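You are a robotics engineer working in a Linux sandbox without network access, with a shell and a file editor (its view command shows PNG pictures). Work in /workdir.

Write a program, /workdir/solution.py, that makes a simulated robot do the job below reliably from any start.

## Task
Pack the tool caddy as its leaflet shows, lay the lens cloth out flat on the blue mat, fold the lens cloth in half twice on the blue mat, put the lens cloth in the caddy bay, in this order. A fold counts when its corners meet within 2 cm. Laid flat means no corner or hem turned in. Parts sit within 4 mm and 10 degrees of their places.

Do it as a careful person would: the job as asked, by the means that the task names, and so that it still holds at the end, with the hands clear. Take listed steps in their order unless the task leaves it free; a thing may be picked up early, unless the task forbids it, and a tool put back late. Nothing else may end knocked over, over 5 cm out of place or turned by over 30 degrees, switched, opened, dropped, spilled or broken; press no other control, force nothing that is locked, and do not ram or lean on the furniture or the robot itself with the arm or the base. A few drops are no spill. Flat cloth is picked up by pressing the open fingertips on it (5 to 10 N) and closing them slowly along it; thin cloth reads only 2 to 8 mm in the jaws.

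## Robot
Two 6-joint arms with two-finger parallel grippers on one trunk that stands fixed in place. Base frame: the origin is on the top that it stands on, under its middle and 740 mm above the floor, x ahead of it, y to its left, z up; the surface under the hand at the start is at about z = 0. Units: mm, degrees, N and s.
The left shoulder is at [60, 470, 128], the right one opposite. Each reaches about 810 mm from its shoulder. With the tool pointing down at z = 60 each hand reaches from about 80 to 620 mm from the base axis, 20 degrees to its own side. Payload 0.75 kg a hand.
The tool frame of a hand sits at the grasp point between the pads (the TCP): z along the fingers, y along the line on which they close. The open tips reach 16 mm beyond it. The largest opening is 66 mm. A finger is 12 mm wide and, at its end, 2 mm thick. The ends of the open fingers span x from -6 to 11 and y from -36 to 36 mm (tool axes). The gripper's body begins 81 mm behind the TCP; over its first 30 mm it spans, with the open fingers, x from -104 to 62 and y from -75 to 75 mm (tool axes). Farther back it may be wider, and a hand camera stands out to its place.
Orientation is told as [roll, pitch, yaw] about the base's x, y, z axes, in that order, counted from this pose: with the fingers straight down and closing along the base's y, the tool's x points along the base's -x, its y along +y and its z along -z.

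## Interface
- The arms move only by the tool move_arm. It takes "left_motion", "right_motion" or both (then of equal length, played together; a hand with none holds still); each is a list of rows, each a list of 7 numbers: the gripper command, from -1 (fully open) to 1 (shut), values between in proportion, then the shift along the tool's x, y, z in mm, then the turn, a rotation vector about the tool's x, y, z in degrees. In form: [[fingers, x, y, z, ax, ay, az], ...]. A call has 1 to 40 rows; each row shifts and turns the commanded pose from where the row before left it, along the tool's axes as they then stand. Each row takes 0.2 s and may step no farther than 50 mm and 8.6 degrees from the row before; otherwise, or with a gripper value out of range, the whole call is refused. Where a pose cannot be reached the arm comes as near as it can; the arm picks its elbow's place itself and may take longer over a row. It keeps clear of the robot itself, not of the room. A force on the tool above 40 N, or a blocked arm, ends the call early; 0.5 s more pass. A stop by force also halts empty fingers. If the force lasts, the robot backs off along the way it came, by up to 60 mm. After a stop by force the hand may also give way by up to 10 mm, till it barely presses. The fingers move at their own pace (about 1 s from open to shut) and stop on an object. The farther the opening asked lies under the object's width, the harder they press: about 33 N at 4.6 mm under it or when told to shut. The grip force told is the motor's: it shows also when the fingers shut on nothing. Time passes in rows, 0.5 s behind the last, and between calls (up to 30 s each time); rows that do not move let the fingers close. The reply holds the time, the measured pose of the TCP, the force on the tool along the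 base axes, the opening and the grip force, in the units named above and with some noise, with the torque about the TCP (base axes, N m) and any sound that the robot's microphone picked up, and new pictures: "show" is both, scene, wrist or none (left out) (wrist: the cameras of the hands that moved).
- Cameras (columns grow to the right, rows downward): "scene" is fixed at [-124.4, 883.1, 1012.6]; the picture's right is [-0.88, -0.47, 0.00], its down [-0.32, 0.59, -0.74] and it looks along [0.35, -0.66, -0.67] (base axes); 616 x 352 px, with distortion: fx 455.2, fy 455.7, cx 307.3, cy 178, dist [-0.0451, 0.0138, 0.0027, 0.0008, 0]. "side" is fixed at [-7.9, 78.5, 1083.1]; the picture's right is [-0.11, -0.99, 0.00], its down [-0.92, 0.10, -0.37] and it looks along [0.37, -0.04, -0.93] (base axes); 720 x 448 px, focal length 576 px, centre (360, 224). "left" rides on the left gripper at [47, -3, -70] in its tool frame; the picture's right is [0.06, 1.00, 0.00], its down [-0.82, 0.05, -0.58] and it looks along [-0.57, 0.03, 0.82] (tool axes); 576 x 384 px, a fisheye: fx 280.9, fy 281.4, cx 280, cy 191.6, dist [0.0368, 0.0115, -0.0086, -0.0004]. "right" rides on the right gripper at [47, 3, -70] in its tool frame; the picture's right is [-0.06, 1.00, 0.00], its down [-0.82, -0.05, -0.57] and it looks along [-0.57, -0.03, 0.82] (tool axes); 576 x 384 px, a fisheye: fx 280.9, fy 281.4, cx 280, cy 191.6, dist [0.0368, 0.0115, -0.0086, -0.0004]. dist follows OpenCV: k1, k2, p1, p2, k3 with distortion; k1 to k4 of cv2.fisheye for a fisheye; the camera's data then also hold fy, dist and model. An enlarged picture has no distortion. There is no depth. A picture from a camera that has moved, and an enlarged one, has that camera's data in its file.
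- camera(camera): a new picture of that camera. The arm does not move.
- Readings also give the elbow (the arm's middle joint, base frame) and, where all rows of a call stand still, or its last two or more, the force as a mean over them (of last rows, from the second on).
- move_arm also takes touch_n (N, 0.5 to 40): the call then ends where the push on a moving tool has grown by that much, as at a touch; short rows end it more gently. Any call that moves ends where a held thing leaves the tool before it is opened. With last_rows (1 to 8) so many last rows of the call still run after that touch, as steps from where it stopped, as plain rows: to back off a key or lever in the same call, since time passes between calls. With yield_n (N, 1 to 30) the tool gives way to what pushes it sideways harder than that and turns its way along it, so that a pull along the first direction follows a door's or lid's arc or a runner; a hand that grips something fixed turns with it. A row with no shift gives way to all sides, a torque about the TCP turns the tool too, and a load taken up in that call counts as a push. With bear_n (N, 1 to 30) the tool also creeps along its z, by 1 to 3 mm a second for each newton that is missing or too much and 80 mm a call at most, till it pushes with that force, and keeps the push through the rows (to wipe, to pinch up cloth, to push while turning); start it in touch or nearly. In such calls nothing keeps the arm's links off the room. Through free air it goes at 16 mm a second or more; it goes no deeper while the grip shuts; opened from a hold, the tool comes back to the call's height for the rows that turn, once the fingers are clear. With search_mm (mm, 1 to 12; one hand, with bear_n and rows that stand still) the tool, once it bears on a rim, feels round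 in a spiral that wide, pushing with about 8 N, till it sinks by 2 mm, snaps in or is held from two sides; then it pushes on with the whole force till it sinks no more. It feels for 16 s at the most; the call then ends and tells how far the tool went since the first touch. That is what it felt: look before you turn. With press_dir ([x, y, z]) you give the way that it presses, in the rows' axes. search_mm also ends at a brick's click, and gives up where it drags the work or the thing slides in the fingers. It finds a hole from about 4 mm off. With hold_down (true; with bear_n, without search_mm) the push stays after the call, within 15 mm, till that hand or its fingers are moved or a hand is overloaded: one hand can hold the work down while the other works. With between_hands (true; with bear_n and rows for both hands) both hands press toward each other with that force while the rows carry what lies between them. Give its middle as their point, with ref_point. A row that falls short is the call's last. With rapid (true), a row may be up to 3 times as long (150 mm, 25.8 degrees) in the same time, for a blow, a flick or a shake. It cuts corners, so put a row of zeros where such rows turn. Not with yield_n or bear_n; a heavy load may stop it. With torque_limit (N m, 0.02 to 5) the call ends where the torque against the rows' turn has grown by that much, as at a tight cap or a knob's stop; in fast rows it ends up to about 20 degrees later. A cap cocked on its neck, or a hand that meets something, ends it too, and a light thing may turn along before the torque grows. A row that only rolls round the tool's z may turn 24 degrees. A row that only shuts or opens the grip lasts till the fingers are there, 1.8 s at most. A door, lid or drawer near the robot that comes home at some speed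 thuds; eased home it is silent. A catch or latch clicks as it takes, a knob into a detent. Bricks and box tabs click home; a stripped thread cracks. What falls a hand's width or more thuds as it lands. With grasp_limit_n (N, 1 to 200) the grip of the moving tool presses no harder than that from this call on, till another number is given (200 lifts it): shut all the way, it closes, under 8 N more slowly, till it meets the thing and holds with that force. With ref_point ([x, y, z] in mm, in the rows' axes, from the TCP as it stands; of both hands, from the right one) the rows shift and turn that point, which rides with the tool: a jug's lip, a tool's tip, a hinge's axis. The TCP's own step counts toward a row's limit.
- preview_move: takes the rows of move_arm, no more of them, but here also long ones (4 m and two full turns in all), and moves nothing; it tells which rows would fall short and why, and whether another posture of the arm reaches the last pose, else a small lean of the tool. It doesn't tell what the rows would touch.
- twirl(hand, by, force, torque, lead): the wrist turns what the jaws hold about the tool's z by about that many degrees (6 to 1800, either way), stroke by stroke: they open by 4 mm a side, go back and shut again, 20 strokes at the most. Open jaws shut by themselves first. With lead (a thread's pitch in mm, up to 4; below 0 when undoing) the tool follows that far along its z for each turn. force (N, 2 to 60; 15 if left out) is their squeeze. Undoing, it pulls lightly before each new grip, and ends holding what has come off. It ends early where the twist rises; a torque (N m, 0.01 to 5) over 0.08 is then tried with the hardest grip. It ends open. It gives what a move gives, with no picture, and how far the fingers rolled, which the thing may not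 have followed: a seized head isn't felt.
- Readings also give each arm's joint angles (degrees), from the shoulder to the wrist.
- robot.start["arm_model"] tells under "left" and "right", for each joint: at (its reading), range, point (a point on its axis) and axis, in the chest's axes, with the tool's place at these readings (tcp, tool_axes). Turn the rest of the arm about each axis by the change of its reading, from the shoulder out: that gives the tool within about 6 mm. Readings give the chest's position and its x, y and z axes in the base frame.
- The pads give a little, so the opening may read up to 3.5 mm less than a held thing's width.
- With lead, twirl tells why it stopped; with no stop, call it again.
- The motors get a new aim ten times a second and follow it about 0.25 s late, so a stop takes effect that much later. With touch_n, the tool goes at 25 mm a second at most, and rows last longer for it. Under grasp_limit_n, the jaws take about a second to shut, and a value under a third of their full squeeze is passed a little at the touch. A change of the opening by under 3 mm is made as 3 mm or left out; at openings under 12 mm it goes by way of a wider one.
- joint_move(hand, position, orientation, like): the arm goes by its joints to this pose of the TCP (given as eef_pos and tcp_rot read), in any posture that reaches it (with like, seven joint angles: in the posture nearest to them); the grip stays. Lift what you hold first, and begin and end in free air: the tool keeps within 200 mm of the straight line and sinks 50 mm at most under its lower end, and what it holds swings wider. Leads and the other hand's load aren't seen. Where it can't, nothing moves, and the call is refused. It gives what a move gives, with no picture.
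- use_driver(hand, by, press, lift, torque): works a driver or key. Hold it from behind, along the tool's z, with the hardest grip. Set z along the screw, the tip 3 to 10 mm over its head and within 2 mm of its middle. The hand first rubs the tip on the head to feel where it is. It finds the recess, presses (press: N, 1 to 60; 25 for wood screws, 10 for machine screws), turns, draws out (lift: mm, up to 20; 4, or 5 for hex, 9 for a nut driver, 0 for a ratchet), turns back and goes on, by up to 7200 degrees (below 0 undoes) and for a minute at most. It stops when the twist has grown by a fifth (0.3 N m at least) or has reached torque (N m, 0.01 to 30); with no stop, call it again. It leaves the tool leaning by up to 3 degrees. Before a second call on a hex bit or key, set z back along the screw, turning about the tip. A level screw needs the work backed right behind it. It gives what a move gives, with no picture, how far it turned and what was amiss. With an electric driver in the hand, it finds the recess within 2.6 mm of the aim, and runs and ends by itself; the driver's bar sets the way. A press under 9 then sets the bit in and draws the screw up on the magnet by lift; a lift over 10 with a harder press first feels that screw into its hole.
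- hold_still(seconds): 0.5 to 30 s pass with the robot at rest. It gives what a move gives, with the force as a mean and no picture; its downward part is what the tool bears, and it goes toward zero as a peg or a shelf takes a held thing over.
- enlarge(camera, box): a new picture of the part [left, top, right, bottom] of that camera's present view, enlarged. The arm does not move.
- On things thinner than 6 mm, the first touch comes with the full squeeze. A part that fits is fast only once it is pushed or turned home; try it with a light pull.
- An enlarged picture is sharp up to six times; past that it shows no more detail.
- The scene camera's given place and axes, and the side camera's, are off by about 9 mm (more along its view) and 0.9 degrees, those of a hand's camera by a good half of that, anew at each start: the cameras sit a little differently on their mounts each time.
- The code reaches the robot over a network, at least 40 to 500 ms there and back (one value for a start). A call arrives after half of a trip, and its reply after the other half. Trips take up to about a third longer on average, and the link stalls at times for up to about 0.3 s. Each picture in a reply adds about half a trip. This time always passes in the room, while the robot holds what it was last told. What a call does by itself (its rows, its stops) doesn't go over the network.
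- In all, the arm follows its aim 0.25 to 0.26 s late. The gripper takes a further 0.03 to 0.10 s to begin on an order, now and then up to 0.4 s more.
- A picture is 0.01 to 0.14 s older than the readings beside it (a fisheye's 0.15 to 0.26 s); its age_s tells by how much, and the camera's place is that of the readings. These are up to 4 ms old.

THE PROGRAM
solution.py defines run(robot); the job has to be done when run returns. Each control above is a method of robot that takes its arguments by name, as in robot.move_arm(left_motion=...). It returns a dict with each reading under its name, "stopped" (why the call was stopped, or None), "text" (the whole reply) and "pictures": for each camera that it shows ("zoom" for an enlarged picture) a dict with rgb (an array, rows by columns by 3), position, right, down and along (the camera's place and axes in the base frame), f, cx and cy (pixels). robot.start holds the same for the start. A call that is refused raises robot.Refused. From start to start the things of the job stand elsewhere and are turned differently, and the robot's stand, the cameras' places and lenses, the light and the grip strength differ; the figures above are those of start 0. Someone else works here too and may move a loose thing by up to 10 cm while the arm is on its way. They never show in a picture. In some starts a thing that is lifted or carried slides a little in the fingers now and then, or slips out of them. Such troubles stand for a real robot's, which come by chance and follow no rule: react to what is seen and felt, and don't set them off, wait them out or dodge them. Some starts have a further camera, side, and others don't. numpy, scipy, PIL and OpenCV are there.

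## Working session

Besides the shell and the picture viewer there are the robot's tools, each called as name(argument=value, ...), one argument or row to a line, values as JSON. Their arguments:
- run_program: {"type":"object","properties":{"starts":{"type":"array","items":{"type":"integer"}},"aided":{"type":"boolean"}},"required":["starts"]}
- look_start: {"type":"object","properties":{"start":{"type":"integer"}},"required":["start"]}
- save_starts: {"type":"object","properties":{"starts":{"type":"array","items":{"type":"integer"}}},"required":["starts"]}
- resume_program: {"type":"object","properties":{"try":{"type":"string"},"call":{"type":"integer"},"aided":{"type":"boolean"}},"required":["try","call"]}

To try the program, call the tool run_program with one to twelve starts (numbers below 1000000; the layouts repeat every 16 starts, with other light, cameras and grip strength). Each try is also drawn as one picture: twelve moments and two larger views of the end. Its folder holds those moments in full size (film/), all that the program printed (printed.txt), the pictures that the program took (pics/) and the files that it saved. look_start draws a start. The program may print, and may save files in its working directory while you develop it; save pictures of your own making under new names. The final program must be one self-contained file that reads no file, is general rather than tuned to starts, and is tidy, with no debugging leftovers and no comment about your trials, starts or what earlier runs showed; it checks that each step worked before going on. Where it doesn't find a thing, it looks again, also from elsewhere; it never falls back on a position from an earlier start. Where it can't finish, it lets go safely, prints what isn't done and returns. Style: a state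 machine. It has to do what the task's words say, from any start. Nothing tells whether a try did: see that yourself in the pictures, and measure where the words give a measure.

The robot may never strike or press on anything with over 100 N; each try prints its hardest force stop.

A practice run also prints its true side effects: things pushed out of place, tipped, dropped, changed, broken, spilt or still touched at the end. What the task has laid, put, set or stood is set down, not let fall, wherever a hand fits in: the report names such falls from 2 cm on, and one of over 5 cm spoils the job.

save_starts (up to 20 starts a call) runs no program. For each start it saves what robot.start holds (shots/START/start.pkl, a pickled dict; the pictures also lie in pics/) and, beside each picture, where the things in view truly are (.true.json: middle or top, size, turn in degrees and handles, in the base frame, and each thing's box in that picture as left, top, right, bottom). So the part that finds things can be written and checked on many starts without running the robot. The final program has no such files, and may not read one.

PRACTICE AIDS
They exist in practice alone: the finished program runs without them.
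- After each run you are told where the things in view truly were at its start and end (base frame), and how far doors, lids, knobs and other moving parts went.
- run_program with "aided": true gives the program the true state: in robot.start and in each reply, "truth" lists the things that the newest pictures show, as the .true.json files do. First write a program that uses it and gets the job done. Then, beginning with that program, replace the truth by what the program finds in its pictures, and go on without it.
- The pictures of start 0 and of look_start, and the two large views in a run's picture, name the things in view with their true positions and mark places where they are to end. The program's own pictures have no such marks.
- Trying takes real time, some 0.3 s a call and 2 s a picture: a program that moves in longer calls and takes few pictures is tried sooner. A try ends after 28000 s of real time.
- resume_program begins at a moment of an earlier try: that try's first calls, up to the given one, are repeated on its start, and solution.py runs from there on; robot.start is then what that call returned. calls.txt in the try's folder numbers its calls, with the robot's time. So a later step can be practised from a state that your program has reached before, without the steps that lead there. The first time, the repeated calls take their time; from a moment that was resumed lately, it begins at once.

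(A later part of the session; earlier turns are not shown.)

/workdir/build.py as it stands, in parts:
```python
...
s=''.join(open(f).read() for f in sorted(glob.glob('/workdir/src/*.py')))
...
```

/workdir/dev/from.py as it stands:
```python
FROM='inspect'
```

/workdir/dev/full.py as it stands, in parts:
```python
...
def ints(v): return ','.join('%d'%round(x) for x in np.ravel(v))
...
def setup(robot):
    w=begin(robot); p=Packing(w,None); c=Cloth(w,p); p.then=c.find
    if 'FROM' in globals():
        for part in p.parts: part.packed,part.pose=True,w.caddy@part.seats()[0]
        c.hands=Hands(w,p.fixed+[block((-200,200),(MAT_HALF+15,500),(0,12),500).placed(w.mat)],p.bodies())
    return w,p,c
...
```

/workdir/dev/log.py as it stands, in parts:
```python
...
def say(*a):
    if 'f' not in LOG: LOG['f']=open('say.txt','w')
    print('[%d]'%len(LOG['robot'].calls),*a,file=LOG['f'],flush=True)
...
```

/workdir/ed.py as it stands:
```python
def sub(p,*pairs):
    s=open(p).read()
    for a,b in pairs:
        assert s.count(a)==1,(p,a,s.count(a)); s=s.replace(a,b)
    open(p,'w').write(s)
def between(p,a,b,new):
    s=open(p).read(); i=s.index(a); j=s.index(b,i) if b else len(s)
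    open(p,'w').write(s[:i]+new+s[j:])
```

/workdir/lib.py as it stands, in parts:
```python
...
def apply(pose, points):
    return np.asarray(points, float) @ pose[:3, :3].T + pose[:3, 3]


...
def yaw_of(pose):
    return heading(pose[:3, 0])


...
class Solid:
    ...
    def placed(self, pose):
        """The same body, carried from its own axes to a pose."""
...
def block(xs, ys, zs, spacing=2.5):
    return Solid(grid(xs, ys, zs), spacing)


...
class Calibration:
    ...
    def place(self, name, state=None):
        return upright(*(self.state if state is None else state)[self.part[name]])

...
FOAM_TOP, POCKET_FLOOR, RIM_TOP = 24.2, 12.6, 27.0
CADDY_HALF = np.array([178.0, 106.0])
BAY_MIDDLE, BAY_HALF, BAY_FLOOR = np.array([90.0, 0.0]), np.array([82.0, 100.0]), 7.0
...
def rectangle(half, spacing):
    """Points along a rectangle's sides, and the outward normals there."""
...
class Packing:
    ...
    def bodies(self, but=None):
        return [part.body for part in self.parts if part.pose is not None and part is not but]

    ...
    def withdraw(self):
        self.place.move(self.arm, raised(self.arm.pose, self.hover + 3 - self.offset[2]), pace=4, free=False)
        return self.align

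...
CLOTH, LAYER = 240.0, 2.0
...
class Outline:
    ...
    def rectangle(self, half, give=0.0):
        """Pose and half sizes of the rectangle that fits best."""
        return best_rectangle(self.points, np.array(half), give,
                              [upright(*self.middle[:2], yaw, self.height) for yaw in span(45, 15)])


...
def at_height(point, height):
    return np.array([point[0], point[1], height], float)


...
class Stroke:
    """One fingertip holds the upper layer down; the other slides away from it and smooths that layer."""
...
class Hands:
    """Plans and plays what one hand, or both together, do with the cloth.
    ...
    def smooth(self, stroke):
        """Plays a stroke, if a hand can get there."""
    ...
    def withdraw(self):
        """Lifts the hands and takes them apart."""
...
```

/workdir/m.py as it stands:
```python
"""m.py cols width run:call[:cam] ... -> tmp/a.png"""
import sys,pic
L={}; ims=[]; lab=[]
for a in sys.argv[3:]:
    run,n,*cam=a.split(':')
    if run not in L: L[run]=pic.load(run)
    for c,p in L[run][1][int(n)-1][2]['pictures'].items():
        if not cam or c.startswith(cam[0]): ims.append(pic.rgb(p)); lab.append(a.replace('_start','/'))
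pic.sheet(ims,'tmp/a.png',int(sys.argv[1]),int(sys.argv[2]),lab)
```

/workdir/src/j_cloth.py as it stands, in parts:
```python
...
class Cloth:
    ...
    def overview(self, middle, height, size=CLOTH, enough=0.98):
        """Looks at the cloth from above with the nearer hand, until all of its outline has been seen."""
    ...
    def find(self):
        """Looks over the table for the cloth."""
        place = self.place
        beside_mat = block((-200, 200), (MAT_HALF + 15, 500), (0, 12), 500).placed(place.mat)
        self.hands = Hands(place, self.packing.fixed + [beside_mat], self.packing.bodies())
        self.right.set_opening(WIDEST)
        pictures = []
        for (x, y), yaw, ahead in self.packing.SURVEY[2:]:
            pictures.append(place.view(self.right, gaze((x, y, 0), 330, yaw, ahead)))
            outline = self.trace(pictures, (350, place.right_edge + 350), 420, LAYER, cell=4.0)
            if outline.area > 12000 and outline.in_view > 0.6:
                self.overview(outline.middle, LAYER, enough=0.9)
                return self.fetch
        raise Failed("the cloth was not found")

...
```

```bash
cd /workdir && cat src/c_robot.py
```

```text
# ---------------------------------------------------------------- the robot

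UPPER_ARM, FOREARM, HAND_LENGTH, ELBOW_OFFSET = 305.9, 300.0, 199.7, 11.22
JOINT_LOW = np.array([-170.0, -100.0, 15.0, -80.0, 8.0, -168.0])
JOINT_HIGH = np.array([170.0, 68.0, 172.0, 80.0, 123.0, 168.0])
WIDEST, FULL_STRETCH = 66.0, 588.0
CAMERA_PLACE = np.array([47.0, 0.0, -70.0])

# A finger in tool axes, with y counted outward from its gripping face.
TIP = np.array([3.9, 0.0, 15.0])
TIP_NEAR, TIP_FAR = np.array([8.86, 1.62, 15.0]), np.array([-1.03, -0.1, 15.0])
RISE_NEAR, RISE_FAR = np.array([0.2, 0.446, -1.0]), np.array([-0.363, 0.103, -1.0])
FINGER = [
    Solid([(near[0] if a else far[0], near[1] if b else far[1], near[2])
           for near, far in ((TIP_NEAR + d * RISE_NEAR, TIP_FAR + d * RISE_FAR) for d in (0, 80))
           for a in (0, 1) for b in (0, 1)]),
    Solid(np.vstack([grid((-20, 19), (6, 27), (-35,)), grid((-26, 29), (7, 33), (-47,)),
                     grid((-30, 29), (9, 40), (-65,)), grid((-30, 20), (9, 42), (-81,))])),
]
# The rest of the hand: the fingers' rail, the block on its back, the camera and the wrist.
HAND_BOXES = (((-25, 25), (-75, 75), (-108, -81)), ((-104, -20), (-27, 27), (-135, -81)),
              ((30, 62), (-17, 17), (-100, -64)), ((-32, 32), (-36, 36), (-215, -100)))
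HAND = [block(*box, spacing=500) for box in HAND_BOXES]
HAND_POINTS = np.vstack([grid(*(np.linspace(a, b, int((b - a) / 15) + 2) for a, b in box)) for box in HAND_BOXES])


def finger_frames(opening):
    return [frame((0, sign * opening / 2, 0), np.diag([1.0, sign, 1.0])) for sign in (-1, 1)]


def hand_points(tool, opening):
    """Points all over a hand at a pose."""
    fingers = [apply(place, solid.points[::2]) for place in finger_frames(opening) for solid in FINGER]
    return apply(tool, np.vstack(fingers + [HAND_POINTS]))


def hand_solids(tool, opening):
    fingers = [solid.placed(tool @ place) for place in finger_frames(opening) for solid in FINGER]
    return fingers + [solid.placed(tool) for solid in HAND]


def hand_gap(tool, opening, large, small=()):
    """Least distance from a hand to large and to small solids."""
    near = [solid for solid in small if solid.distance(tool[None, :3, 3])[0] < 150]
    points = hand_points(tool, opening)
    gap = clearance(points, [*large, *near])
    if near:
        gap = min(gap, clearance(np.vstack([solid.points for solid in near]), hand_solids(tool, opening)))
    return gap


def fingers_at(point, yaw, lean=0.0, roll=0.0, opening=0.0):
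    """Tool pose with the fingertips' middle over a point and their lowest corner at its height.

    The fingers lean toward where the camera looks, and roll to the left of that.
    """
    ahead = about_z(yaw)[:, 0]
    rotation = turn(ahead * roll) @ hand_pose((0, 0, 0), yaw, ahead[:2] * lean)[:3, :3]
    lift = 5 * abs(rotation[2, 0]) + opening / 2 * abs(rotation[2, 1])
    return frame(point + lift * UP - rotation @ TIP, rotation)


def gaze(target, distance, yaw, ahead=0.0, aside=0.0, slant=42.0):
    """Tool pose from which the hand's camera sees a target, slant degrees off the fingers' line.

    The fingers lean by ahead toward where the camera looks, and by aside to the left of that.
    """
    rotation = hand_pose((0, 0, 0), yaw, about_z(yaw) @ (ahead, aside, 0))[:3, :3]
    sight = about_y(-slant)[:, 2]
    return frame(target - rotation @ (distance * sight + CAMERA_PLACE), rotation)


def forward(shoulder, joints, lengths=(UPPER_ARM, FOREARM)):
    """Tool pose at the six joint angles, from the waist to the wrist's twist."""
    waist = about_z(joints[0])
    forearm = waist @ about_y(joints[1] + joints[2])
    hand = forearm @ about_z(joints[3]) @ about_y(joints[4]) @ about_z(joints[5])
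    elbow = shoulder + lengths[0] * (waist @ about_y(joints[1] + ELBOW_OFFSET))[:, 2]
    return frame(elbow + lengths[1] * forearm[:, 2] + HAND_LENGTH * hand[:, 2], hand)


def backward(shoulder, pose, lengths=(UPPER_ARM, FOREARM)):
    """Joint angles for a tool pose, elbow up. Out of reach, the arm is stretched toward it."""
    wrist = pose[:3, 3] - HAND_LENGTH * pose[:3, 2] - shoulder
    reach = np.linalg.norm(wrist)
    slope = np.degrees(np.arctan2(np.hypot(wrist[0], wrist[1]), wrist[2]))
    upper, fore = (np.degrees(np.arccos(np.clip((a * a + reach ** 2 - b * b) / (2 * a * reach), -1, 1)))
                   for a, b in (lengths, lengths[::-1]))
    hand = (about_z(heading(wrist)) @ about_y(slope + fore)).T @ pose[:3, :3]
    return np.array([heading(wrist), slope - upper - ELBOW_OFFSET, upper + fore + ELBOW_OFFSET,
                     heading(hand[:, 2]), tilt_of(hand), heading((-hand[2, 0], hand[2, 1]))])


def loads(joints):
    """Rough torque of the arm's own weight on each joint, in N m."""
    upper, fore = np.radians([joints[1] + ELBOW_OFFSET, joints[1] + joints[2]])
    roll, pitch = np.radians(joints[3:5])
    hand = np.sin(fore) * np.cos(pitch) + np.cos(fore) * np.cos(roll) * np.sin(pitch)
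    elbow = 3.5 * np.sin(fore) + 0.7 * hand
    on_pitch = np.sin(fore) * np.cos(roll) * np.cos(pitch) + np.cos(fore) * np.sin(pitch)
    on_roll = -np.sin(fore) * np.sin(roll) * np.sin(pitch)
    return np.array([0, elbow + 6.3 * np.sin(upper), elbow, 0.7 * on_roll, 0.7 * on_pitch, 0])


class Calibration:
    """Kalman filter over what the readings leave out, and over the places of caddy and mat.

    An arm's errors are its joint offsets, the shift and tilt of its foot, the shift and turn of
    its camera's mount, the sag of its joints under load, and the lengths of its two links.
    """

    ARM_GUESS = np.r_[np.zeros(20), -0.45, -0.48, 0.0, 0.4, 1.0]
    ARM_SPREAD = np.r_[1.0, 0.7, 0.7, 2.5, 2.5, 3.0, 5, 5, 2, 0.3, 0.3, 5, 5, 5, 0.45, 0.45, 0.45,
                       0.001, 0.05, 0.1, 0.3, 0.3, 0.001, 1.0, 1.0]
    WOBBLE = np.array([0.4, 0.4, 0.4, 0.1, 0.1, 0.1])

    def __init__(self, start):
        size = len(self.ARM_SPREAD)
        self.part = {"right": slice(0, size), "left": slice(size, 2 * size),
                     "caddy": slice(2 * size, 2 * size + 3), "mat": slice(2 * size + 3, 2 * size + 6)}
        self.state = np.r_[self.ARM_GUESS, self.ARM_GUESS, np.zeros(6)]
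        self.covariance = np.diag(np.r_[self.ARM_SPREAD, self.ARM_SPREAD, np.ones(6)] ** 2)
        self.shoulder, self.mount = {}, {}
        for side in ("left", "right"):
            self.shoulder[side] = np.add(start["arm_model"][side]["point"][1], start["chest position"])
            data = start["pictures"][side]
            axes = Rotation.from_matrix(np.c_[data["right"], data["down"], data["along"]])
            self.mount[side] = inverse(read_pose(start, side)) @ frame(data["position"], axes.as_matrix())

    def _arm(self, side, state=None):
        errors = (self.state if state is None else state)[self.part[side]]
        foot = frame(self.shoulder[side] + errors[6:9], turn(np.r_[errors[9:11], 0]))
        return errors[:6], errors[17:23], foot, errors[23:25] + (UPPER_ARM, FOREARM)

    def tool(self, side, joints, state=None):
        """Where the tool truly is when the joints read so."""
        offsets, sag, foot, lengths = self._arm(side, state)
        return foot @ forward(0.0, joints + offsets + sag * loads(joints + offsets), lengths)

    def joints(self, side, tool):
        """What the joints must read for the tool to truly be at a pose."""
        offsets, sag, foot, lengths = self._arm(side)
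        joints = backward(0.0, inverse(foot) @ tool, lengths)
        return joints - sag * loads(joints) - offsets

    def camera_in_tool(self, side, state=None):
        errors = (self.state if state is None else state)[self.part[side]]
        return frame(self.mount[side][:3, 3] + errors[11:14], turn(errors[14:17]) @ self.mount[side][:3, :3])

    def place(self, name, state=None):
        return upright(*(self.state if state is None else state)[self.part[name]])

    def put(self, name, pose, spread=(12.0, 12.0, 3.0)):
        """Forgets where a thing was and takes it to be near a pose."""
        part = self.part[name]
        self.state[part] = pose[0, 3], pose[1, 3], yaw_of(pose)
        self.covariance[part, :] = self.covariance[:, part] = 0
        self.covariance[part, part] = np.diag(np.square(spread))

    def loosen(self, name, spread):
        """Allows for a thing having been nudged."""
        self.covariance[self.part[name], self.part[name]] += np.diag(np.square(spread))

    def refresh(self, picture):
        picture.tool = self.tool(picture.side, picture.joints)
        picture.camera = picture.tool @ self.camera_in_tool(picture.side)

    def expect(self, picture, thing):
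        """Expected pose of a thing in a picture, its covariance, and its slopes to the state.

        The thing is "caddy", "mat", "fingers", or a pose that is taken as exact.
        """
        self.refresh(picture)

        def seen(state, wobble=np.zeros(6)):
            mount = self.camera_in_tool(picture.side, state)
            if isinstance(thing, str) and thing == "fingers":
                return inverse(mount @ step(0.1 * wobble))
            target = self.place(thing, state) if isinstance(thing, str) else thing
            return inverse(self.tool(picture.side, picture.joints, state) @ step(wobble) @ mount) @ target

        now = seen(self.state)
        slopes = np.stack([step_between(now, seen(self.state + 0.01 * axis)) / 0.01
                           for axis in np.eye(len(self.state))], 1)
        noise = np.stack([step_between(now, seen(self.state, axis)) for axis in np.diag(self.WOBBLE)], 1)
        return picture.camera @ now, slopes @ self.covariance @ slopes.T + noise @ noise.T, slopes

    def learn(self, fit, spread, slopes):
        gain = self.covariance @ slopes.T @ np.linalg.inv(spread)
        self.state = self.state + gain @ fit.change
        self.covariance = self.covariance - gain @ (spread - fit.spread) @ gain.T


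def read_pose(reply, side):
    rotation = Rotation.from_euler("xyz", reply[side + "_tcp_rot"], degrees=True).as_matrix()
    return frame(reply[side + "_eef_pos"], rotation @ POINTING_DOWN)


class Friction:
    """How far each joint's command must lead it to move it, either way. Learnt on the go."""

    BASE = np.array([[-0.11, -0.68, -0.2, -0.1, -0.22, -0.1], [0.11, 0.26, 0.08, 0.1, 0.24, 0.1]])
    PER_LOAD = np.array([[0, -0.25, -0.18, 0, 0, 0], [0, -0.07, 0.0, 0, 0, 0]])

    def __init__(self):
        self.learnt = np.zeros((2, 6))

    def lead(self, joints, ways):
        """Leads for joints that turn down (-1), rest (0) or turn up (1)."""
        down, up = self.BASE + self.PER_LOAD * loads(joints) + self.learnt
        return (up + down) / 2 + ways * np.maximum(up - down, 0) / 2

    def learn(self, wanted, reached, ways):
        for row, way in enumerate((-1, 1)):
            self.learnt[row] += 0.2 * (ways == way) * np.clip(wanted - reached, -0.4, 0.4)
        self.learnt = np.clip(self.learnt, -1.2, 1.2)


class Arm:
    """One arm, moved in true poses."""

    def __init__(self, robot, calibration, side):
        self.robot, self.calibration, self.side = robot, calibration, side
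        self.shoulder = calibration.shoulder[side]
        self.friction = Friction()
        self.grip = -1.0
        self.read(robot.start)
        self.lose_aim()

    def read(self, reply):
        self.joints = backward(self.shoulder, read_pose(reply, self.side))
        self.opening = reply[self.side + "_grip_width"]
        self.squeeze = reply[self.side + "_grip_force"]
        self.force = np.array(reply.get(self.side + "_mean force") or reply[self.side + "_force"])

    @property
    def pose(self):
        return self.calibration.tool(self.side, self.joints)

    @property
    def tip(self):
        return apply(self.pose, TIP)

    @property
    def solids(self):
        return hand_solids(self.pose, self.opening)

    def reaches(self, pose):
        joints = self.calibration.joints(self.side, pose)
        return bool((joints >= JOINT_LOW).all() and (joints <= JOINT_HIGH).all())

    def stretch(self, pose):
        """Distance from the shoulder to the wrist."""
        return np.linalg.norm(pose[:3, 3] - HAND_LENGTH * pose[:3, 2] - self.shoulder)

    def at_ease(self, pose):
        return self.stretch(pose) < FULL_STRETCH and self.reaches(pose)

    def foot_gap(self, pose, opening):
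        """About how much nearer to its own foot the arm would still let the hand come."""
        balls = apply(pose, np.array([(0, 20 + opening / 2, -32), (0, -20 - opening / 2, -32), (-10, 0, -180)]))
        offsets = balls - level([self.shoulder] * 3, 0) - np.minimum(balls[:, 2:], 45) * UP
        return (np.linalg.norm(offsets, axis=1) - (138, 138, 212)).min()

    def eased(self, pose):
        """The pose, leaning outward or inward about the fingertips as far as it takes to reach it."""
        tip = apply(pose, TIP)
        axis = np.cross(unit((tip - self.shoulder) * (1, 1, 0)), UP)
        leaning = (frame(tip, turn(axis * angle) @ pose[:3, :3]) @ frame(-TIP)
                   for angle in sorted(span(44, 2), key=abs))
        return next(filter(self.at_ease, leaning), pose)

    def twist(self, pose):
        return self.calibration.joints(self.side, pose)[5]

    def set_opening(self, width):
        self.grip = float(np.clip(1 - 2 * width / WIDEST, -1, 1))

    def lose_aim(self):
        """After a stop, the arm's command is only known to be near where the arm is."""
        self.aim, self.lost = self.joints.copy(), True

    def reset_aim(self):
        """Gives the arm a known command again."""
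        aim = self.joints + self.friction.lead(self.joints, 0)
        pose = forward(self.shoulder, aim)
        angles = Rotation.from_matrix(pose[:3, :3] @ POINTING_DOWN).as_euler("xyz", degrees=True)
        try:
            reply = self.robot.joint_move(hand=self.side, position=pose[:3, 3].tolist(), orientation=angles.tolist())
        except self.robot.Refused:
            return
        self.read(reply)
        self.aim, self.lost = aim, bool(reply["stopped"])

    def _polar(self, pose):
        """Bearing, radius, height, lean and twist of a pose, as seen from the shoulder."""
        offset = pose[:3, 3] - self.shoulder
        hand = about_z(-heading(offset)) @ pose[:3, :3]
        axis = np.cross(-UP, hand[:, 2])
        lean = unit(axis) * np.degrees(np.arctan2(np.linalg.norm(axis), -hand[2, 2]))
        twist = yaw_of(POINTING_DOWN @ turn(-lean) @ hand)
        twist += 360 * round((self.twist(pose) - twist) / 360)
        return np.r_[heading(offset), np.hypot(*offset[:2]), offset[2], lean, twist]

    def line(self, start, end, pace, swing=False, count=None):
        """Poses from start to end, pace apart: straight, or swinging round the shoulder."""
        a, b = self._polar(start), self._polar(end)
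        length = max(np.linalg.norm(end[:3, 3] - start[:3, 3]), swing * abs(b[0] - a[0]) * 5)
        turning = np.linalg.norm(b[3:] - a[3:]) + abs(b[0] - a[0]) * swing
        poses = []
        for share in np.linspace(0, 1, (count or int(max(length / pace, turning / 7)) + 1) + 1)[1:]:
            c = a + share * (b - a)
            position = self.shoulder + about_z(c[0]) @ (c[1], 0, c[2])
            if not swing:
                position = start[:3, 3] + share * (end[:3, 3] - start[:3, 3])
            bearing = about_z(heading(position - self.shoulder))
            poses.append(frame(position, bearing @ turn(c[3:6]) @ POINTING_DOWN @ about_z(c[6])))
        return poses

    def routes(self, start, end, pace):
        """Ways of swinging from start to end: the direct one, then others that keep nearer the shoulder."""
        offsets = [(pose[:3, 3] - self.shoulder) * (1, 1, 0) for pose in (start, end)]
        for pull in (0, 70, 140, 220):
            most = max(250.0, max(map(np.linalg.norm, offsets)) - pull)
            inner = [self.eased(moved(pose, unit(offset) * min(0.0, most - np.linalg.norm(offset)))) if pull else pose
                     for pose, offset in zip((start, end), offsets)]
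            corners = [start, *inner, end]
            yield [pose for a, b in zip(corners, corners[1:]) if not np.allclose(a, b)
                   for pose in self.line(a, b, pace, swing=True)] or [end]

    def through(self, poses, pace, swing=False):
        corners = [self.pose] + list(poses)
        return [pose for a, b in zip(corners, corners[1:]) for pose in self.line(a, b, pace, swing)]

    @property
    def stiffness(self):
        """Force in N with which the tool presses for each mm that it is sent into the table."""
        return min(5.0, 3.5e5 / np.sum((self.pose[:2, 3] - self.shoulder[:2]) ** 2))

    def aims(self, poses, relax=True):
        """Joint commands that lead the arm along the poses; relaxed, it ends without any lead."""
        anchor, ways, aims = self.joints.copy(), np.zeros(6), []
        for pose in poses:
            joints = np.clip(self.calibration.joints(self.side, pose), JOINT_LOW - 2, JOINT_HIGH + 2)
            turning = np.abs(joints - anchor) > 0.04
            ways = np.where(turning, np.sign(joints - anchor), ways)
            anchor = np.where(turning, joints, anchor)
            aims.append(joints + self.friction.lead(joints, ways))
        self.wanted = joints, ways
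        return aims + [aims[-1]] * 2 + [joints + self.friction.lead(joints, 0 if relax else ways)]

    def rows(self, start, end, count):
        poses = [forward(self.shoulder, joints) for joints in np.linspace(start, end, count + 1)]
        return np.array([step_between(a, b) for a, b in zip(poses, poses[1:])])

    def picture(self, reply):
        tool = self.pose
        return Picture(reply["pictures"][self.side], self.side, self.joints, self.opening, tool,
                       tool @ self.calibration.camera_in_tool(self.side))


class Body:
    """Both arms, and the calls that move them."""

    def __init__(self, robot):
        self.robot = robot
        self.calibration = Calibration(robot.start)
        self.left, self.right = (Arm(robot, self.calibration, side) for side in ("left", "right"))
        self.reply = robot.start

    def play(self, aims, look=False, grips=None, **options):
        """Plays joint commands, a list for each arm, together. Tells whether they ran through."""
        rows = {arm: [] for arm in aims}
        last = {arm: arm.aim for arm in aims}
        for index in range(max(map(len, aims.values()))):
            goal = {arm: path[min(index, len(path) - 1)] for arm, path in aims.items()}
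            for count in itertools.count(1):
                pieces = {arm: arm.rows(last[arm], goal[arm], count) for arm in aims}
                if all((np.linalg.norm(piece.reshape(-1, 2, 3), axis=2) < (45.0, 8.0)).all() for piece in pieces.values()):
                    break
            for arm in aims:
                if grips and arm in grips:
                    arm.grip = float(grips[arm][min(index, len(grips[arm]) - 1)])
                rows[arm] += [[arm.grip] + row for row in pieces[arm].round(5).tolist()]
            last = goal
        total = len(next(iter(rows.values())))
        for first in range(0, total, 40):
            call = {arm.side + "_motion": rows[arm][first:first + 40] for arm in aims}
            if look and first + 40 >= total:
                call["show"] = "wrist"
            self.take(self.robot.move_arm(**call, **options))
            if self.reply["stopped"] or "out of reach" in self.reply["text"]:
                for arm in aims:
                    arm.lose_aim()
                return False
        for arm in aims:
            arm.aim = last[arm]
        return True

    def take(self, reply):
        self.reply = reply
        self.left.read(reply)
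        self.right.read(reply)

    def follow(self, paths, look=False, free=True, **options):
        """Leads each arm along its poses. In free air, the outcome teaches it its friction."""
        for arm in paths:
            if free and arm.lost:
                arm.reset_aim()
        done = self.play({arm: arm.aims(poses, free) for arm, poses in paths.items()}, look, **options)
        for arm in paths:
            if done and free and not arm.lost:
                arm.friction.learn(arm.wanted[0], arm.joints, arm.wanted[1])
        return done

    def move(self, arm, *poses, pace=25.0, swing=False, **options):
        return self.follow({arm: arm.through(poses, pace, swing)}, **options)

    def settle(self, arm, pose, across=0.5, along=1.0, angle=0.4, tries=6):
        """Corrects the tool's pose in small moves until it is as close as asked."""
        for _ in range(tries + 1):
            shift = pose[:3, 3] - arm.pose[:3, 3]
            twist = np.linalg.norm(step_between(arm.pose, pose)[3:])
            if np.hypot(*shift[:2]) < across and abs(shift[2]) < along and twist < angle:
                return True
            if not self.move(arm, pose, pace=8):
                break
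        return False

    def wait(self, arm, rows=1, **options):
        return self.play({arm: [arm.aim] * rows}, **options)

    def grip(self, arms, width, rows=3, **options):
        """Moves the fingers evenly to a width, and gives them the time to get there."""
        starts = {arm: arm.grip for arm in arms}
        for arm in arms:
            arm.set_opening(width)
        grips = {arm: np.linspace(starts[arm], arm.grip, rows + 1)[1:] for arm in arms}
        return self.play({arm: [arm.aim] * (rows + 2) for arm in arms}, grips=grips, **options)

    def look(self, arm):
        """A picture from the arm's camera, with the arm at rest."""
        while arm.side not in self.reply.get("pictures", ()) or self.reply is self.robot.start:
            self.wait(arm, look=True)
        picture = arm.picture(self.reply)
        self.reply = {**self.reply, "pictures": {name: data for name, data in self.reply["pictures"].items()
                                                 if name != arm.side}}
        return picture
```

```bash
cd /workdir && grep -n "CADDY\b\|self.fixed\|def bodies" src/*.py && sed -n 1,40p src/d_fixtures.py && grep -v why runs/033_start1/say.txt | tail -22 | cut -c1-170
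```

```text
src/f_workplace.py:10:CADDY = block(*zip(-CADDY_HALF, CADDY_HALF), (0, RIM_TOP), 500)
src/g_packing.py:97:    def bodies(self, but=None):
src/g_packing.py:102:        return self.place.furniture + [CADDY.placed(self.place.caddy)]
src/g_packing.py:106:        search = Search(picture, part.shape, self.fixed + self.bodies(part))
src/g_packing.py:123:                     for found in Search(picture, shape, self.fixed).anywhere(low, high)
src/g_packing.py:196:        fixed, bodies = self.fixed, self.bodies(self.part)
src/g_packing.py:226:        arm, in_hand, fixed, bodies = self.arm, self.grasp.in_hand, self.fixed, self.bodies(self.part)


# ---------------------------------------------------------------- caddy, mat and fingers

# The caddy's axes: x from its middle toward the bay, y to the left, z up from the top it stands on.
FOAM_TOP, POCKET_FLOOR, RIM_TOP = 24.2, 12.6, 27.0
CADDY_HALF = np.array([178.0, 106.0])
BAY_MIDDLE, BAY_HALF, BAY_FLOOR = np.array([90.0, 0.0]), np.array([82.0, 100.0]), 7.0
MAT_HALF, MAT_TOP = 155.0, 2.0


@dataclass
class Pocket:
    middle: tuple
    size: tuple             # one number if round
    colour: str = ""

    def __post_init__(self):
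        if len(self.size) == 1:
            angles = np.radians(np.arange(0, 360, 9))
            normals = np.c_[np.cos(angles), np.sin(angles)]
            outline = normals * (self.size[0] - 0.2) / 2
        else:
            outline, normals = rectangle((np.array(self.size) - 0.2) / 2, 3.5)
        self.outline = np.c_[outline + self.middle, np.full(len(outline), FOAM_TOP)]
        self.normals = np.c_[normals, np.zeros(len(normals))]

    def holds(self, points, margin):
        offset = np.abs(points[:, :2] - self.middle)
        if len(self.size) == 1:
            return np.hypot(*offset.T) < self.size[0] / 2 - margin
        return (offset < np.array(self.size) / 2 - margin).all(1)

    def edges(self, eye, blur):
        """The rim, and the foot of the far wall, where the two are farther apart than blur."""
        sight = eye - self.outline
        wall = -(sight * self.normals).sum(1) / sight[:, 2] * (FOAM_TOP - POCKET_FLOOR)
        foot = self.outline - (FOAM_TOP - POCKET_FLOOR) * UP
        exit_points = foot + (eye - foot) * (FOAM_TOP - POCKET_FLOOR) / (eye[2] - POCKET_FLOOR)
        rim_seen = (wall <= 0) | (wall > blur)
[1]   overview area 0.259 in view 1.00 | true 233,83,17 231,86,3 228,86,7 222,76,6 open 0.26 top 22
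[1] >> stow
[1]   plan 0 [('r', -1, 12)]
[4]     lead r 352,23,52 o36.3 F-4,-7,-2 | 233,83,17 231,86,3 228,86,7 222,76,6 open 0.26 top 22
[4]     fitted [0. 0.] G11 aside 0
[7]     press r F-6,-11,10 off [0.8 0.5 1. ] tilt [ 0.1 -0.4]
[9]     lead r 319,23,18 o2.7 F3,2,0 | 231,86,17 229,87,3 224,88,6 221,79,6 open 0.24 top 31
[9]     pinch r at 334,23,2 G11 o2.7
[10]     lead r 483,-237,17 o2.7 F5,1,1 | 543,-142,21 533,-123,8 534,-124,11 533,-134,11 open 0.27 top 41
[12] << stow  t=969 cpu=0.3
[12] >> check_bay
[13]   overview area 0.278 in view 1.00 | true 543,-143,21 533,-123,8 535,-124,11 533,-134,11 open 0.28 top 25
[14] << check_bay  t=980 cpu=0.2
[16]   peek 543,-143,21 -110 266 116 543,-143,21 533,-123,8 535,-124,11 533,-134,11 open 0.28 top 25
[16]   plan None False
[16]   plan None False
[16]   plan None False
[16]   plan None False
[17] nudged 543,-143,21 533,-123,8 535,-124,11 533,-134,11 open 0.28 top 25
[19]   peek 543,-143,21 -110 267 114 543,-143,21 533,-123,8 535,-124,11 533,-134,11 open 0.28 top 25
```

```bash
cd /workdir
python3 - <<'E'
from ed import *
sub('src/f_workplace.py',("CADDY = block(*zip(-CADDY_HALF, CADDY_HALF), (0, RIM_TOP), 500)\n",
"""CADDY = block(*zip(-CADDY_HALF, CADDY_HALF), (0, RIM_TOP), 500)
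ROUND_BAY = [block(xs, ys, (0, RIM_TOP), 500) for xs, ys in (((-178, 7), (-106, 106)), ((173, 178), (-106, 106)),
                                                             ((7, 173), (101, 106)), ((7, 173), (-106, -101)))]
"""))
sub('src/j_cloth.py',("""        self.hands = Hands(place, self.packing.fixed + [beside_mat], self.packing.bodies())
""","""        walls = [solid.placed(place.caddy) for solid in ROUND_BAY]
        self.hands = Hands(place, place.furniture + walls + [beside_mat], self.packing.bodies())
"""))
sub('dev/full.py',("Hands(w,p.fixed+[block","Hands(w,w.furniture+[s.placed(w.caddy) for s in ROUND_BAY]+[block"))
E
cat > dev/x6.py <<'E'
def trial(robot):
    w,p,c=setup(robot)
    o=c.overview(apply(w.caddy, (*BAY_MIDDLE, 0)), BAY_FLOOR + 2 * LAYER, CLOTH / 2)
    packet,half=o.rectangle((60,60),give=10); say('packet',ints(packet[:3,3]),yaw_of(packet),half)
    for x in (half[0]-16, 0):
        for y in (68-half[1], half[1]):
            c.hands.smooth(Stroke(at_height(apply(packet,(x,y,0)),BAY_FLOOR),yaw_of(packet)+90,4))
    c.hands.withdraw()
    c.overview(apply(w.caddy, (*BAY_MIDDLE, 0)), BAY_FLOOR + 2 * LAYER, CLOTH / 2)
E
python3 build.py dev/log.py dev/full.py dev/from.py dev/x6.py 033_start1@12; tail -8 runs/033_start1/calls.txt | cut -c1-150
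```

```text
309 969.1 s move_arm
310 973.7 s move_arm
311 980.0 s move_arm
312 986.8 s move_arm
313 987.1 s enlarge
314 988.6 s move_arm
315 990.7 s move_arm
316 991.1 s enlarge
```

resume_program(
  try="033_start1",
  call=309,
  aided=true,
)

```text
start 1: the program ran to its end; ended at 1057 s after 31 calls; force stops 0; side effects: none; picture: runs/034_start1/film.png
truly, at the start (base frame, mm): solder pump middle [423.0, -408.0, 11.0], turned -97.0 degrees; tip pack middle [538.0, -457.0, 17.0], turned 162.0 degrees; pocket multimeter middle [241.0, -380.0, 15.0], turned -46.0 degrees; meter battery middle [639.0, -443.0, 24.0], turned -21.0 degrees; meter battery middle [577.0, -504.0, 24.0], turned -34.0 degrees; flux bottle middle [545.0, -391.0, 39.0], turned -72.0 degrees; solder spool middle [342.0, -369.0, 15.0], turned 3.0 degrees; tip cleaner middle [347.0, -437.0, 14.0], turned 28.0 degrees; wire spool middle [484.0, -615.0, 17.0], turned 62.0 degrees; wire spool middle [668.0, -599.0, 17.0], turned -53.0 degrees; lens cloth middle [302.0, -583.0, 9.0], its own corners [[179.0, -535.0, 1.0], [191.0, -646.0, 1.0], [429.0, -610.0, 1.0], [415.0, -529.0, 1.0]], 42% lying open; blue mat top [370.0, 90.0, 2.0], turned -90.0 degrees; caddy bay top [482.0, -190.0, 7.0], turned -90.0 degrees; brown mailer right back ear middle [401.0, 452.0, 2.0], turned to 0.0 degrees (shut 90.0, open 0.0); brown mailer right outer wall middle [320.0, 443.0, 2.0], turned to -0.0 degrees (shut 90.0, open 0.0); brown mailer right lid wing middle [485.0, 462.0, 2.0], turned to 0.0 degrees (shut 90.0, open 0.0)
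truly, at the end (base frame, mm): solder pump middle [238.0, -167.0, 23.0], turned -90.0 degrees; tip pack middle [239.0, -268.0, 29.0], turned -90.0 degrees; pocket multimeter middle [293.0, -139.0, 27.0], turned -90.0 degrees; meter battery middle [293.0, -200.0, 36.0], turned -90.0 degrees; meter battery middle [294.0, -232.0, 36.0], turned 90.0 degrees; flux bottle middle [295.0, -268.0, 51.0], turned -22.0 degrees; solder spool middle [362.0, -114.0, 27.0], turned 34.0 degrees; tip cleaner middle [362.0, -169.0, 26.0], turned 57.0 degrees; wire spool middle [361.0, -220.0, 29.0], turned 133.0 degrees; wire spool middle [363.0, -266.0, 29.0], turned -2.0 degrees; lens cloth middle [489.0, -199.0, 10.0], its own corners [[556.0, -159.0, 20.0], [545.0, -137.0, 8.0], [546.0, -138.0, 11.0], [544.0, -146.0, 11.0]], 28% lying open; blue mat top [370.0, 90.0, 2.0], turned -90.0 degrees; caddy bay top [482.0, -190.0, 7.0], turned -90.0 degrees; brown mailer right outer wall middle [320.0, 443.0, 2.0], turned to -0.0 degrees (shut 90.0, open 0.0); brown mailer right wall top middle [320.0, 410.0, 2.0], turned to 0.0 degrees (shut 90.0, open 0.0); brown mailer right inner wall middle [320.0, 378.0, 2.0], turned to 0.0 degrees (shut 90.0, open 0.0)
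truly, parts that move: brown mailer right back ear turns from 90 (shut) to 0 (open) degrees: 0 at the start, 0 to 0 on the way, 0 at the end; brown mailer right outer wall turns from 90 (shut) to 0 (open) degrees: -0 at the start, -0 to -0 on the way, -0 at the end; brown mailer right lid wing turns from 90 (shut) to 0 (open) degrees: 0 at the start, 0 to 0 on the way, 0 at the end; brown mailer right wall top turns from 90 (shut) to 0 (open) degrees: 0 at the start, 0 to 0 on the way, 0 at the end; brown mailer right inner wall turns from 90 (shut) to 0 (open) degrees: 0 at the start, 0 to 0 on the way, 0 at the end
```

```bash
cd /workdir; grep -v why runs/034_start1/say.txt | cut -c1-170
```

```text
[1]   overview area 0.279 in view 1.00 | true 543,-143,21 533,-123,8 535,-124,11 533,-134,11 open 0.28 top 25
[1] packet 479,-186,11 0.8380650031241822 [62.77 64.36]
[1]   plan 0 [('r', -1, 0)]
[3]     lead r 526,-232,59 o12.0 F0,0,0 | 543,-143,21 533,-123,8 535,-124,11 533,-134,11 open 0.28 top 25
[6]     press r F1,0,11 off [ 2.2 -0.8 -0. ] tilt [-0.3 -0.6]
[8]     lead r 525,-204,56 o66.0 F-3,-2,-2 | 549,-148,19 537,-127,8 538,-127,11 536,-136,11 open 0.28 top 25
[8]   plan 0 [('r', -1, 0)]
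[9]     lead r 525,-170,56 o11.7 F-5,-2,-2 | 549,-148,19 537,-127,8 538,-127,11 536,-136,11 open 0.28 top 25
[12]     press r F-6,-3,5 off [ 1.8  0.1 -0.2] tilt [-0.2 -0.5]
[14]     lead r 526,-142,61 o65.7 F6,4,1 | 552,-150,19 540,-128,8 541,-129,11 539,-137,11 open 0.28 top 25
[14]   plan 0 [('r', -1, 0)]
[16]     lead r 480,-231,60 o12.3 F1,1,1 | 552,-150,19 540,-128,8 541,-129,11 539,-137,11 open 0.28 top 25
[19]     press r F-6,-3,5 off [ 1.   1.8 -0.7] tilt [-0.2 -0.2]
[21]     lead r 478,-206,58 o66.0 F2,0,-1 | 556,-154,20 544,-133,8 545,-133,11 543,-142,11 open 0.27 top 25
[21]   plan 0 [('r', -1, 0)]
[22]     lead r 478,-172,55 o12.3 F0,0,0 | 556,-154,20 544,-133,8 545,-133,11 543,-142,11 open 0.27 top 25
[25]     press r F-1,-2,8 off [-0.2  1.2 -1. ] tilt [-0.2 -0.4]
[27]     lead r 478,-143,57 o65.7 F-2,-2,-1 | 557,-157,20 546,-135,8 547,-136,11 545,-144,11 open 0.28 top 25
[31]   overview area 0.276 in view 1.00 | true 557,-157,20 546,-135,8 547,-136,11 545,-144,11 open 0.28 top 25
```

```bash
cd /workdir && python3 m.py 3 1500 034_start1:1 034_start1:9 034_start1:14 034_start1:22 034_start1:27 034_start1:31; ls runs/033_start1/pics | tail -8
```

```text
372_zoom.json
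372_zoom.png
373_right.json
373_right.png
375_right.json
375_right.png
376_zoom.json
376_zoom.png
```

View /workdir/tmp/a.png

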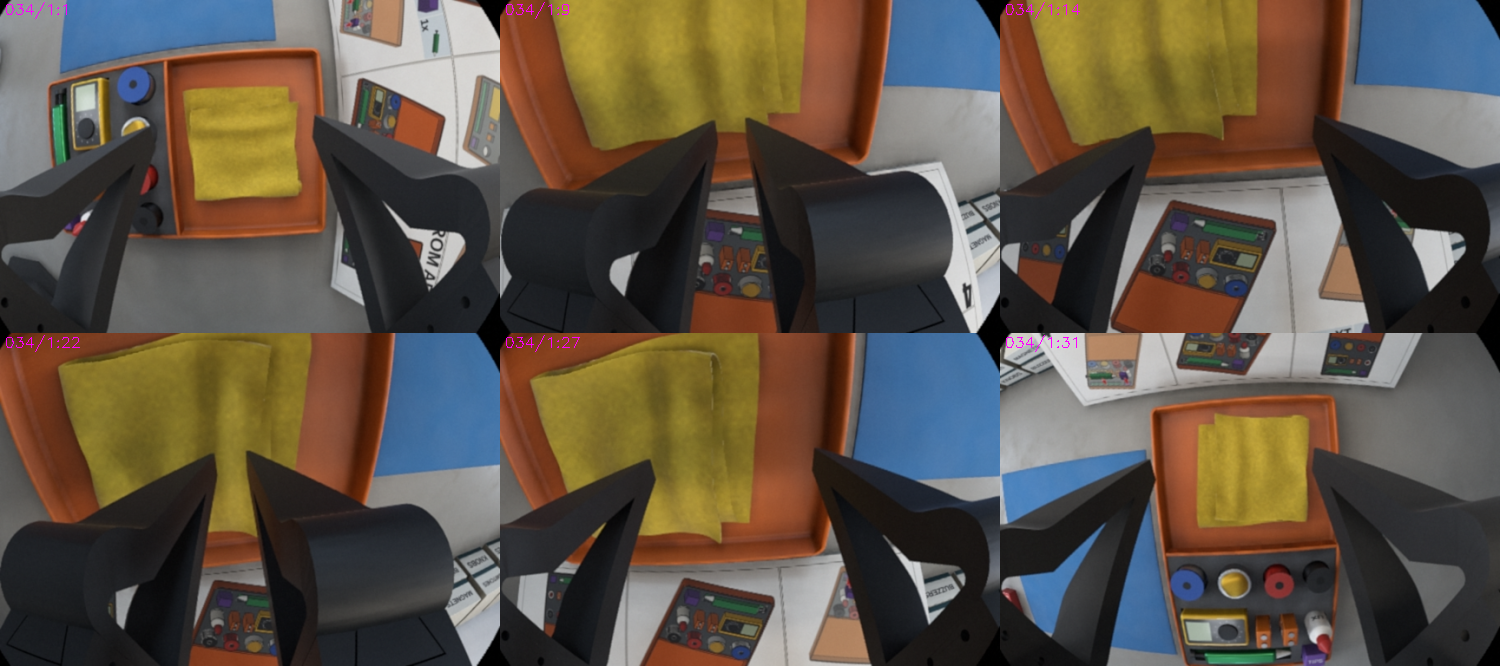

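```bash
cd /workdir && grep -v why runs/032_start1/say.txt | tail -32 | cut -c1-150; grep -v why runs/022_start*/say.txt 2>/dev/null | tail -12 | cut -c1-170; cat runs/02[12]_start*/printed.txt | tail -30 | cut -c1-150
```

```text
[22]     fitted [-6.8 -5.7] G28 aside -12
[25]     press l F-10,9,7 off [ 2.4 -2.4  0.2] tilt [0.7 0.2] r F-11,-12,9 off [2.  1.2 1. ] tilt [-0.5  0.4]
[27]     lead l 435,73,19 o2.1 F3,-2,0 r 440,-17,22 o2.1 F5,4,1 | 441,93,15 231,86,3 229,82,14 439,80,35 open 0.45 top 35
[27]     pinch l at 442,74,2 G25 o2.1 r at 439,-20,2 G28 o2.1
[28]     lead l 416,73,40 o2.1 F3,-3,0 r 426,-14,41 o2.1 F6,4,1 | 424,92,38 231,86,3 229,82,14 419,80,56 open 0.42 top 56
[30]     lead l 252,65,18 o2.1 F1,-2,0 r 246,-26,14 o2.1 F2,4,0 | 266,77,18 231,86,3 228,86,9 256,71,34 open 0.24 top 34
[31]     lead l 233,67,48 o25.5 F1,-2,0 r 226,-26,46 o26.4 F2,1,0 | 239,80,19 231,86,3 228,86,8 222,77,6 open 0.26 top 23
[32]   plan 0 [('l', 1, 0)]
[35]     lead l 273,64,54 o11.7 F1,-3,0 | 239,80,19 231,86,3 228,86,8 222,77,6 open 0.26 top 23
[38]     press l F-1,2,4 off [ 0.7 -1.2 -1.3] tilt [-0.2 -0.4]
[40]     lead l 247,67,53 o66.0 F1,-2,0 | 232,81,17 231,86,3 228,86,7 222,77,5 open 0.26 top 23
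[40]   plan 0 [('l', 1, 0)]
[42]     lead l 267,-29,53 o11.7 F3,-6,1 | 232,81,17 231,86,3 228,86,7 222,77,5 open 0.26 top 23
[45]     press l F1,-2,4 off [-0.3  0.3 -2.2] tilt [-0.2 -0.3]
[47]     lead l 239,-27,53 o66.0 F-1,1,-1 | 233,83,17 231,86,3 228,86,7 223,76,6 open 0.26 top 22
[48]     under 229,84,4 220,-35,4
[48] << fold_twice  t=912 cpu=1.5
[48] >> check_second_fold
[51]   overview area 0.257 in view 1.00 | true 234,83,17 232,86,3 229,86,7 223,76,6 open 0.26 top 22
[51] << check_second_fold shape 283,24 -0.0 [121.9 120.7] t=928 cpu=0.4
[51] >> stow
[51]   plan 0 [('r', -1, 8)]
[54]     lead r 339,24,50 o26.4 F3,4,0 | 234,83,17 232,86,3 229,86,7 223,76,6 open 0.26 top 22
[54]     fitted [ 0.5 -0. ] G18 aside 0
[57]     press r F-9,-14,7 off [1.3 1.6 1. ] tilt [ 0.3 -0.4]
[59]     lead r 328,24,18 o3.9 F3,5,0 | 242,85,17 232,86,3 229,85,8 231,76,7 open 0.25 top 28
[59]     pinch r at 327,24,2 G18 o3.9
[60]     lead r 483,-238,18 o2.4 F0,1,-1 | 548,-146,21 542,-126,8 542,-126,11 539,-136,11 open 0.27 top 37
[62] << stow  t=965 cpu=0.2
[62] >> check_bay
[63]   overview area 0.281 in view 1.00 | true 548,-146,21 542,-126,8 542,-126,12 539,-136,11 open 0.28 top 24
[64] << check_bay  t=976 cpu=0.1
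[1] start 239,127,10 235,127,7 235,133,9 244,137,3 0.28 21 spread 14
[8]   call move_arm stopped: stopped in row 3 (right hand): the held thing left the tool; the commanded pose is now the
[11] holds 1.9
[12] held 240,123,7 236,124,6 237,132,9 246,136,3 0.22 46 spread 16
[14] turned 401,62,5 398,62,4 397,72,8 406,77,3 0.2 76 spread 17
[16] over 449,-37,28 453,-37,27 464,-39,40 478,-30,39 0.21 65 spread 32
[18] in 449,-70,13 453,-69,8 461,-54,17 475,-47,8 0.23 50 spread 36
[22] end 449,-72,14 452,-69,8 460,-55,17 473,-47,8 0.26 37 spread 36
[22] [-25.9   76.5   11.75]
```

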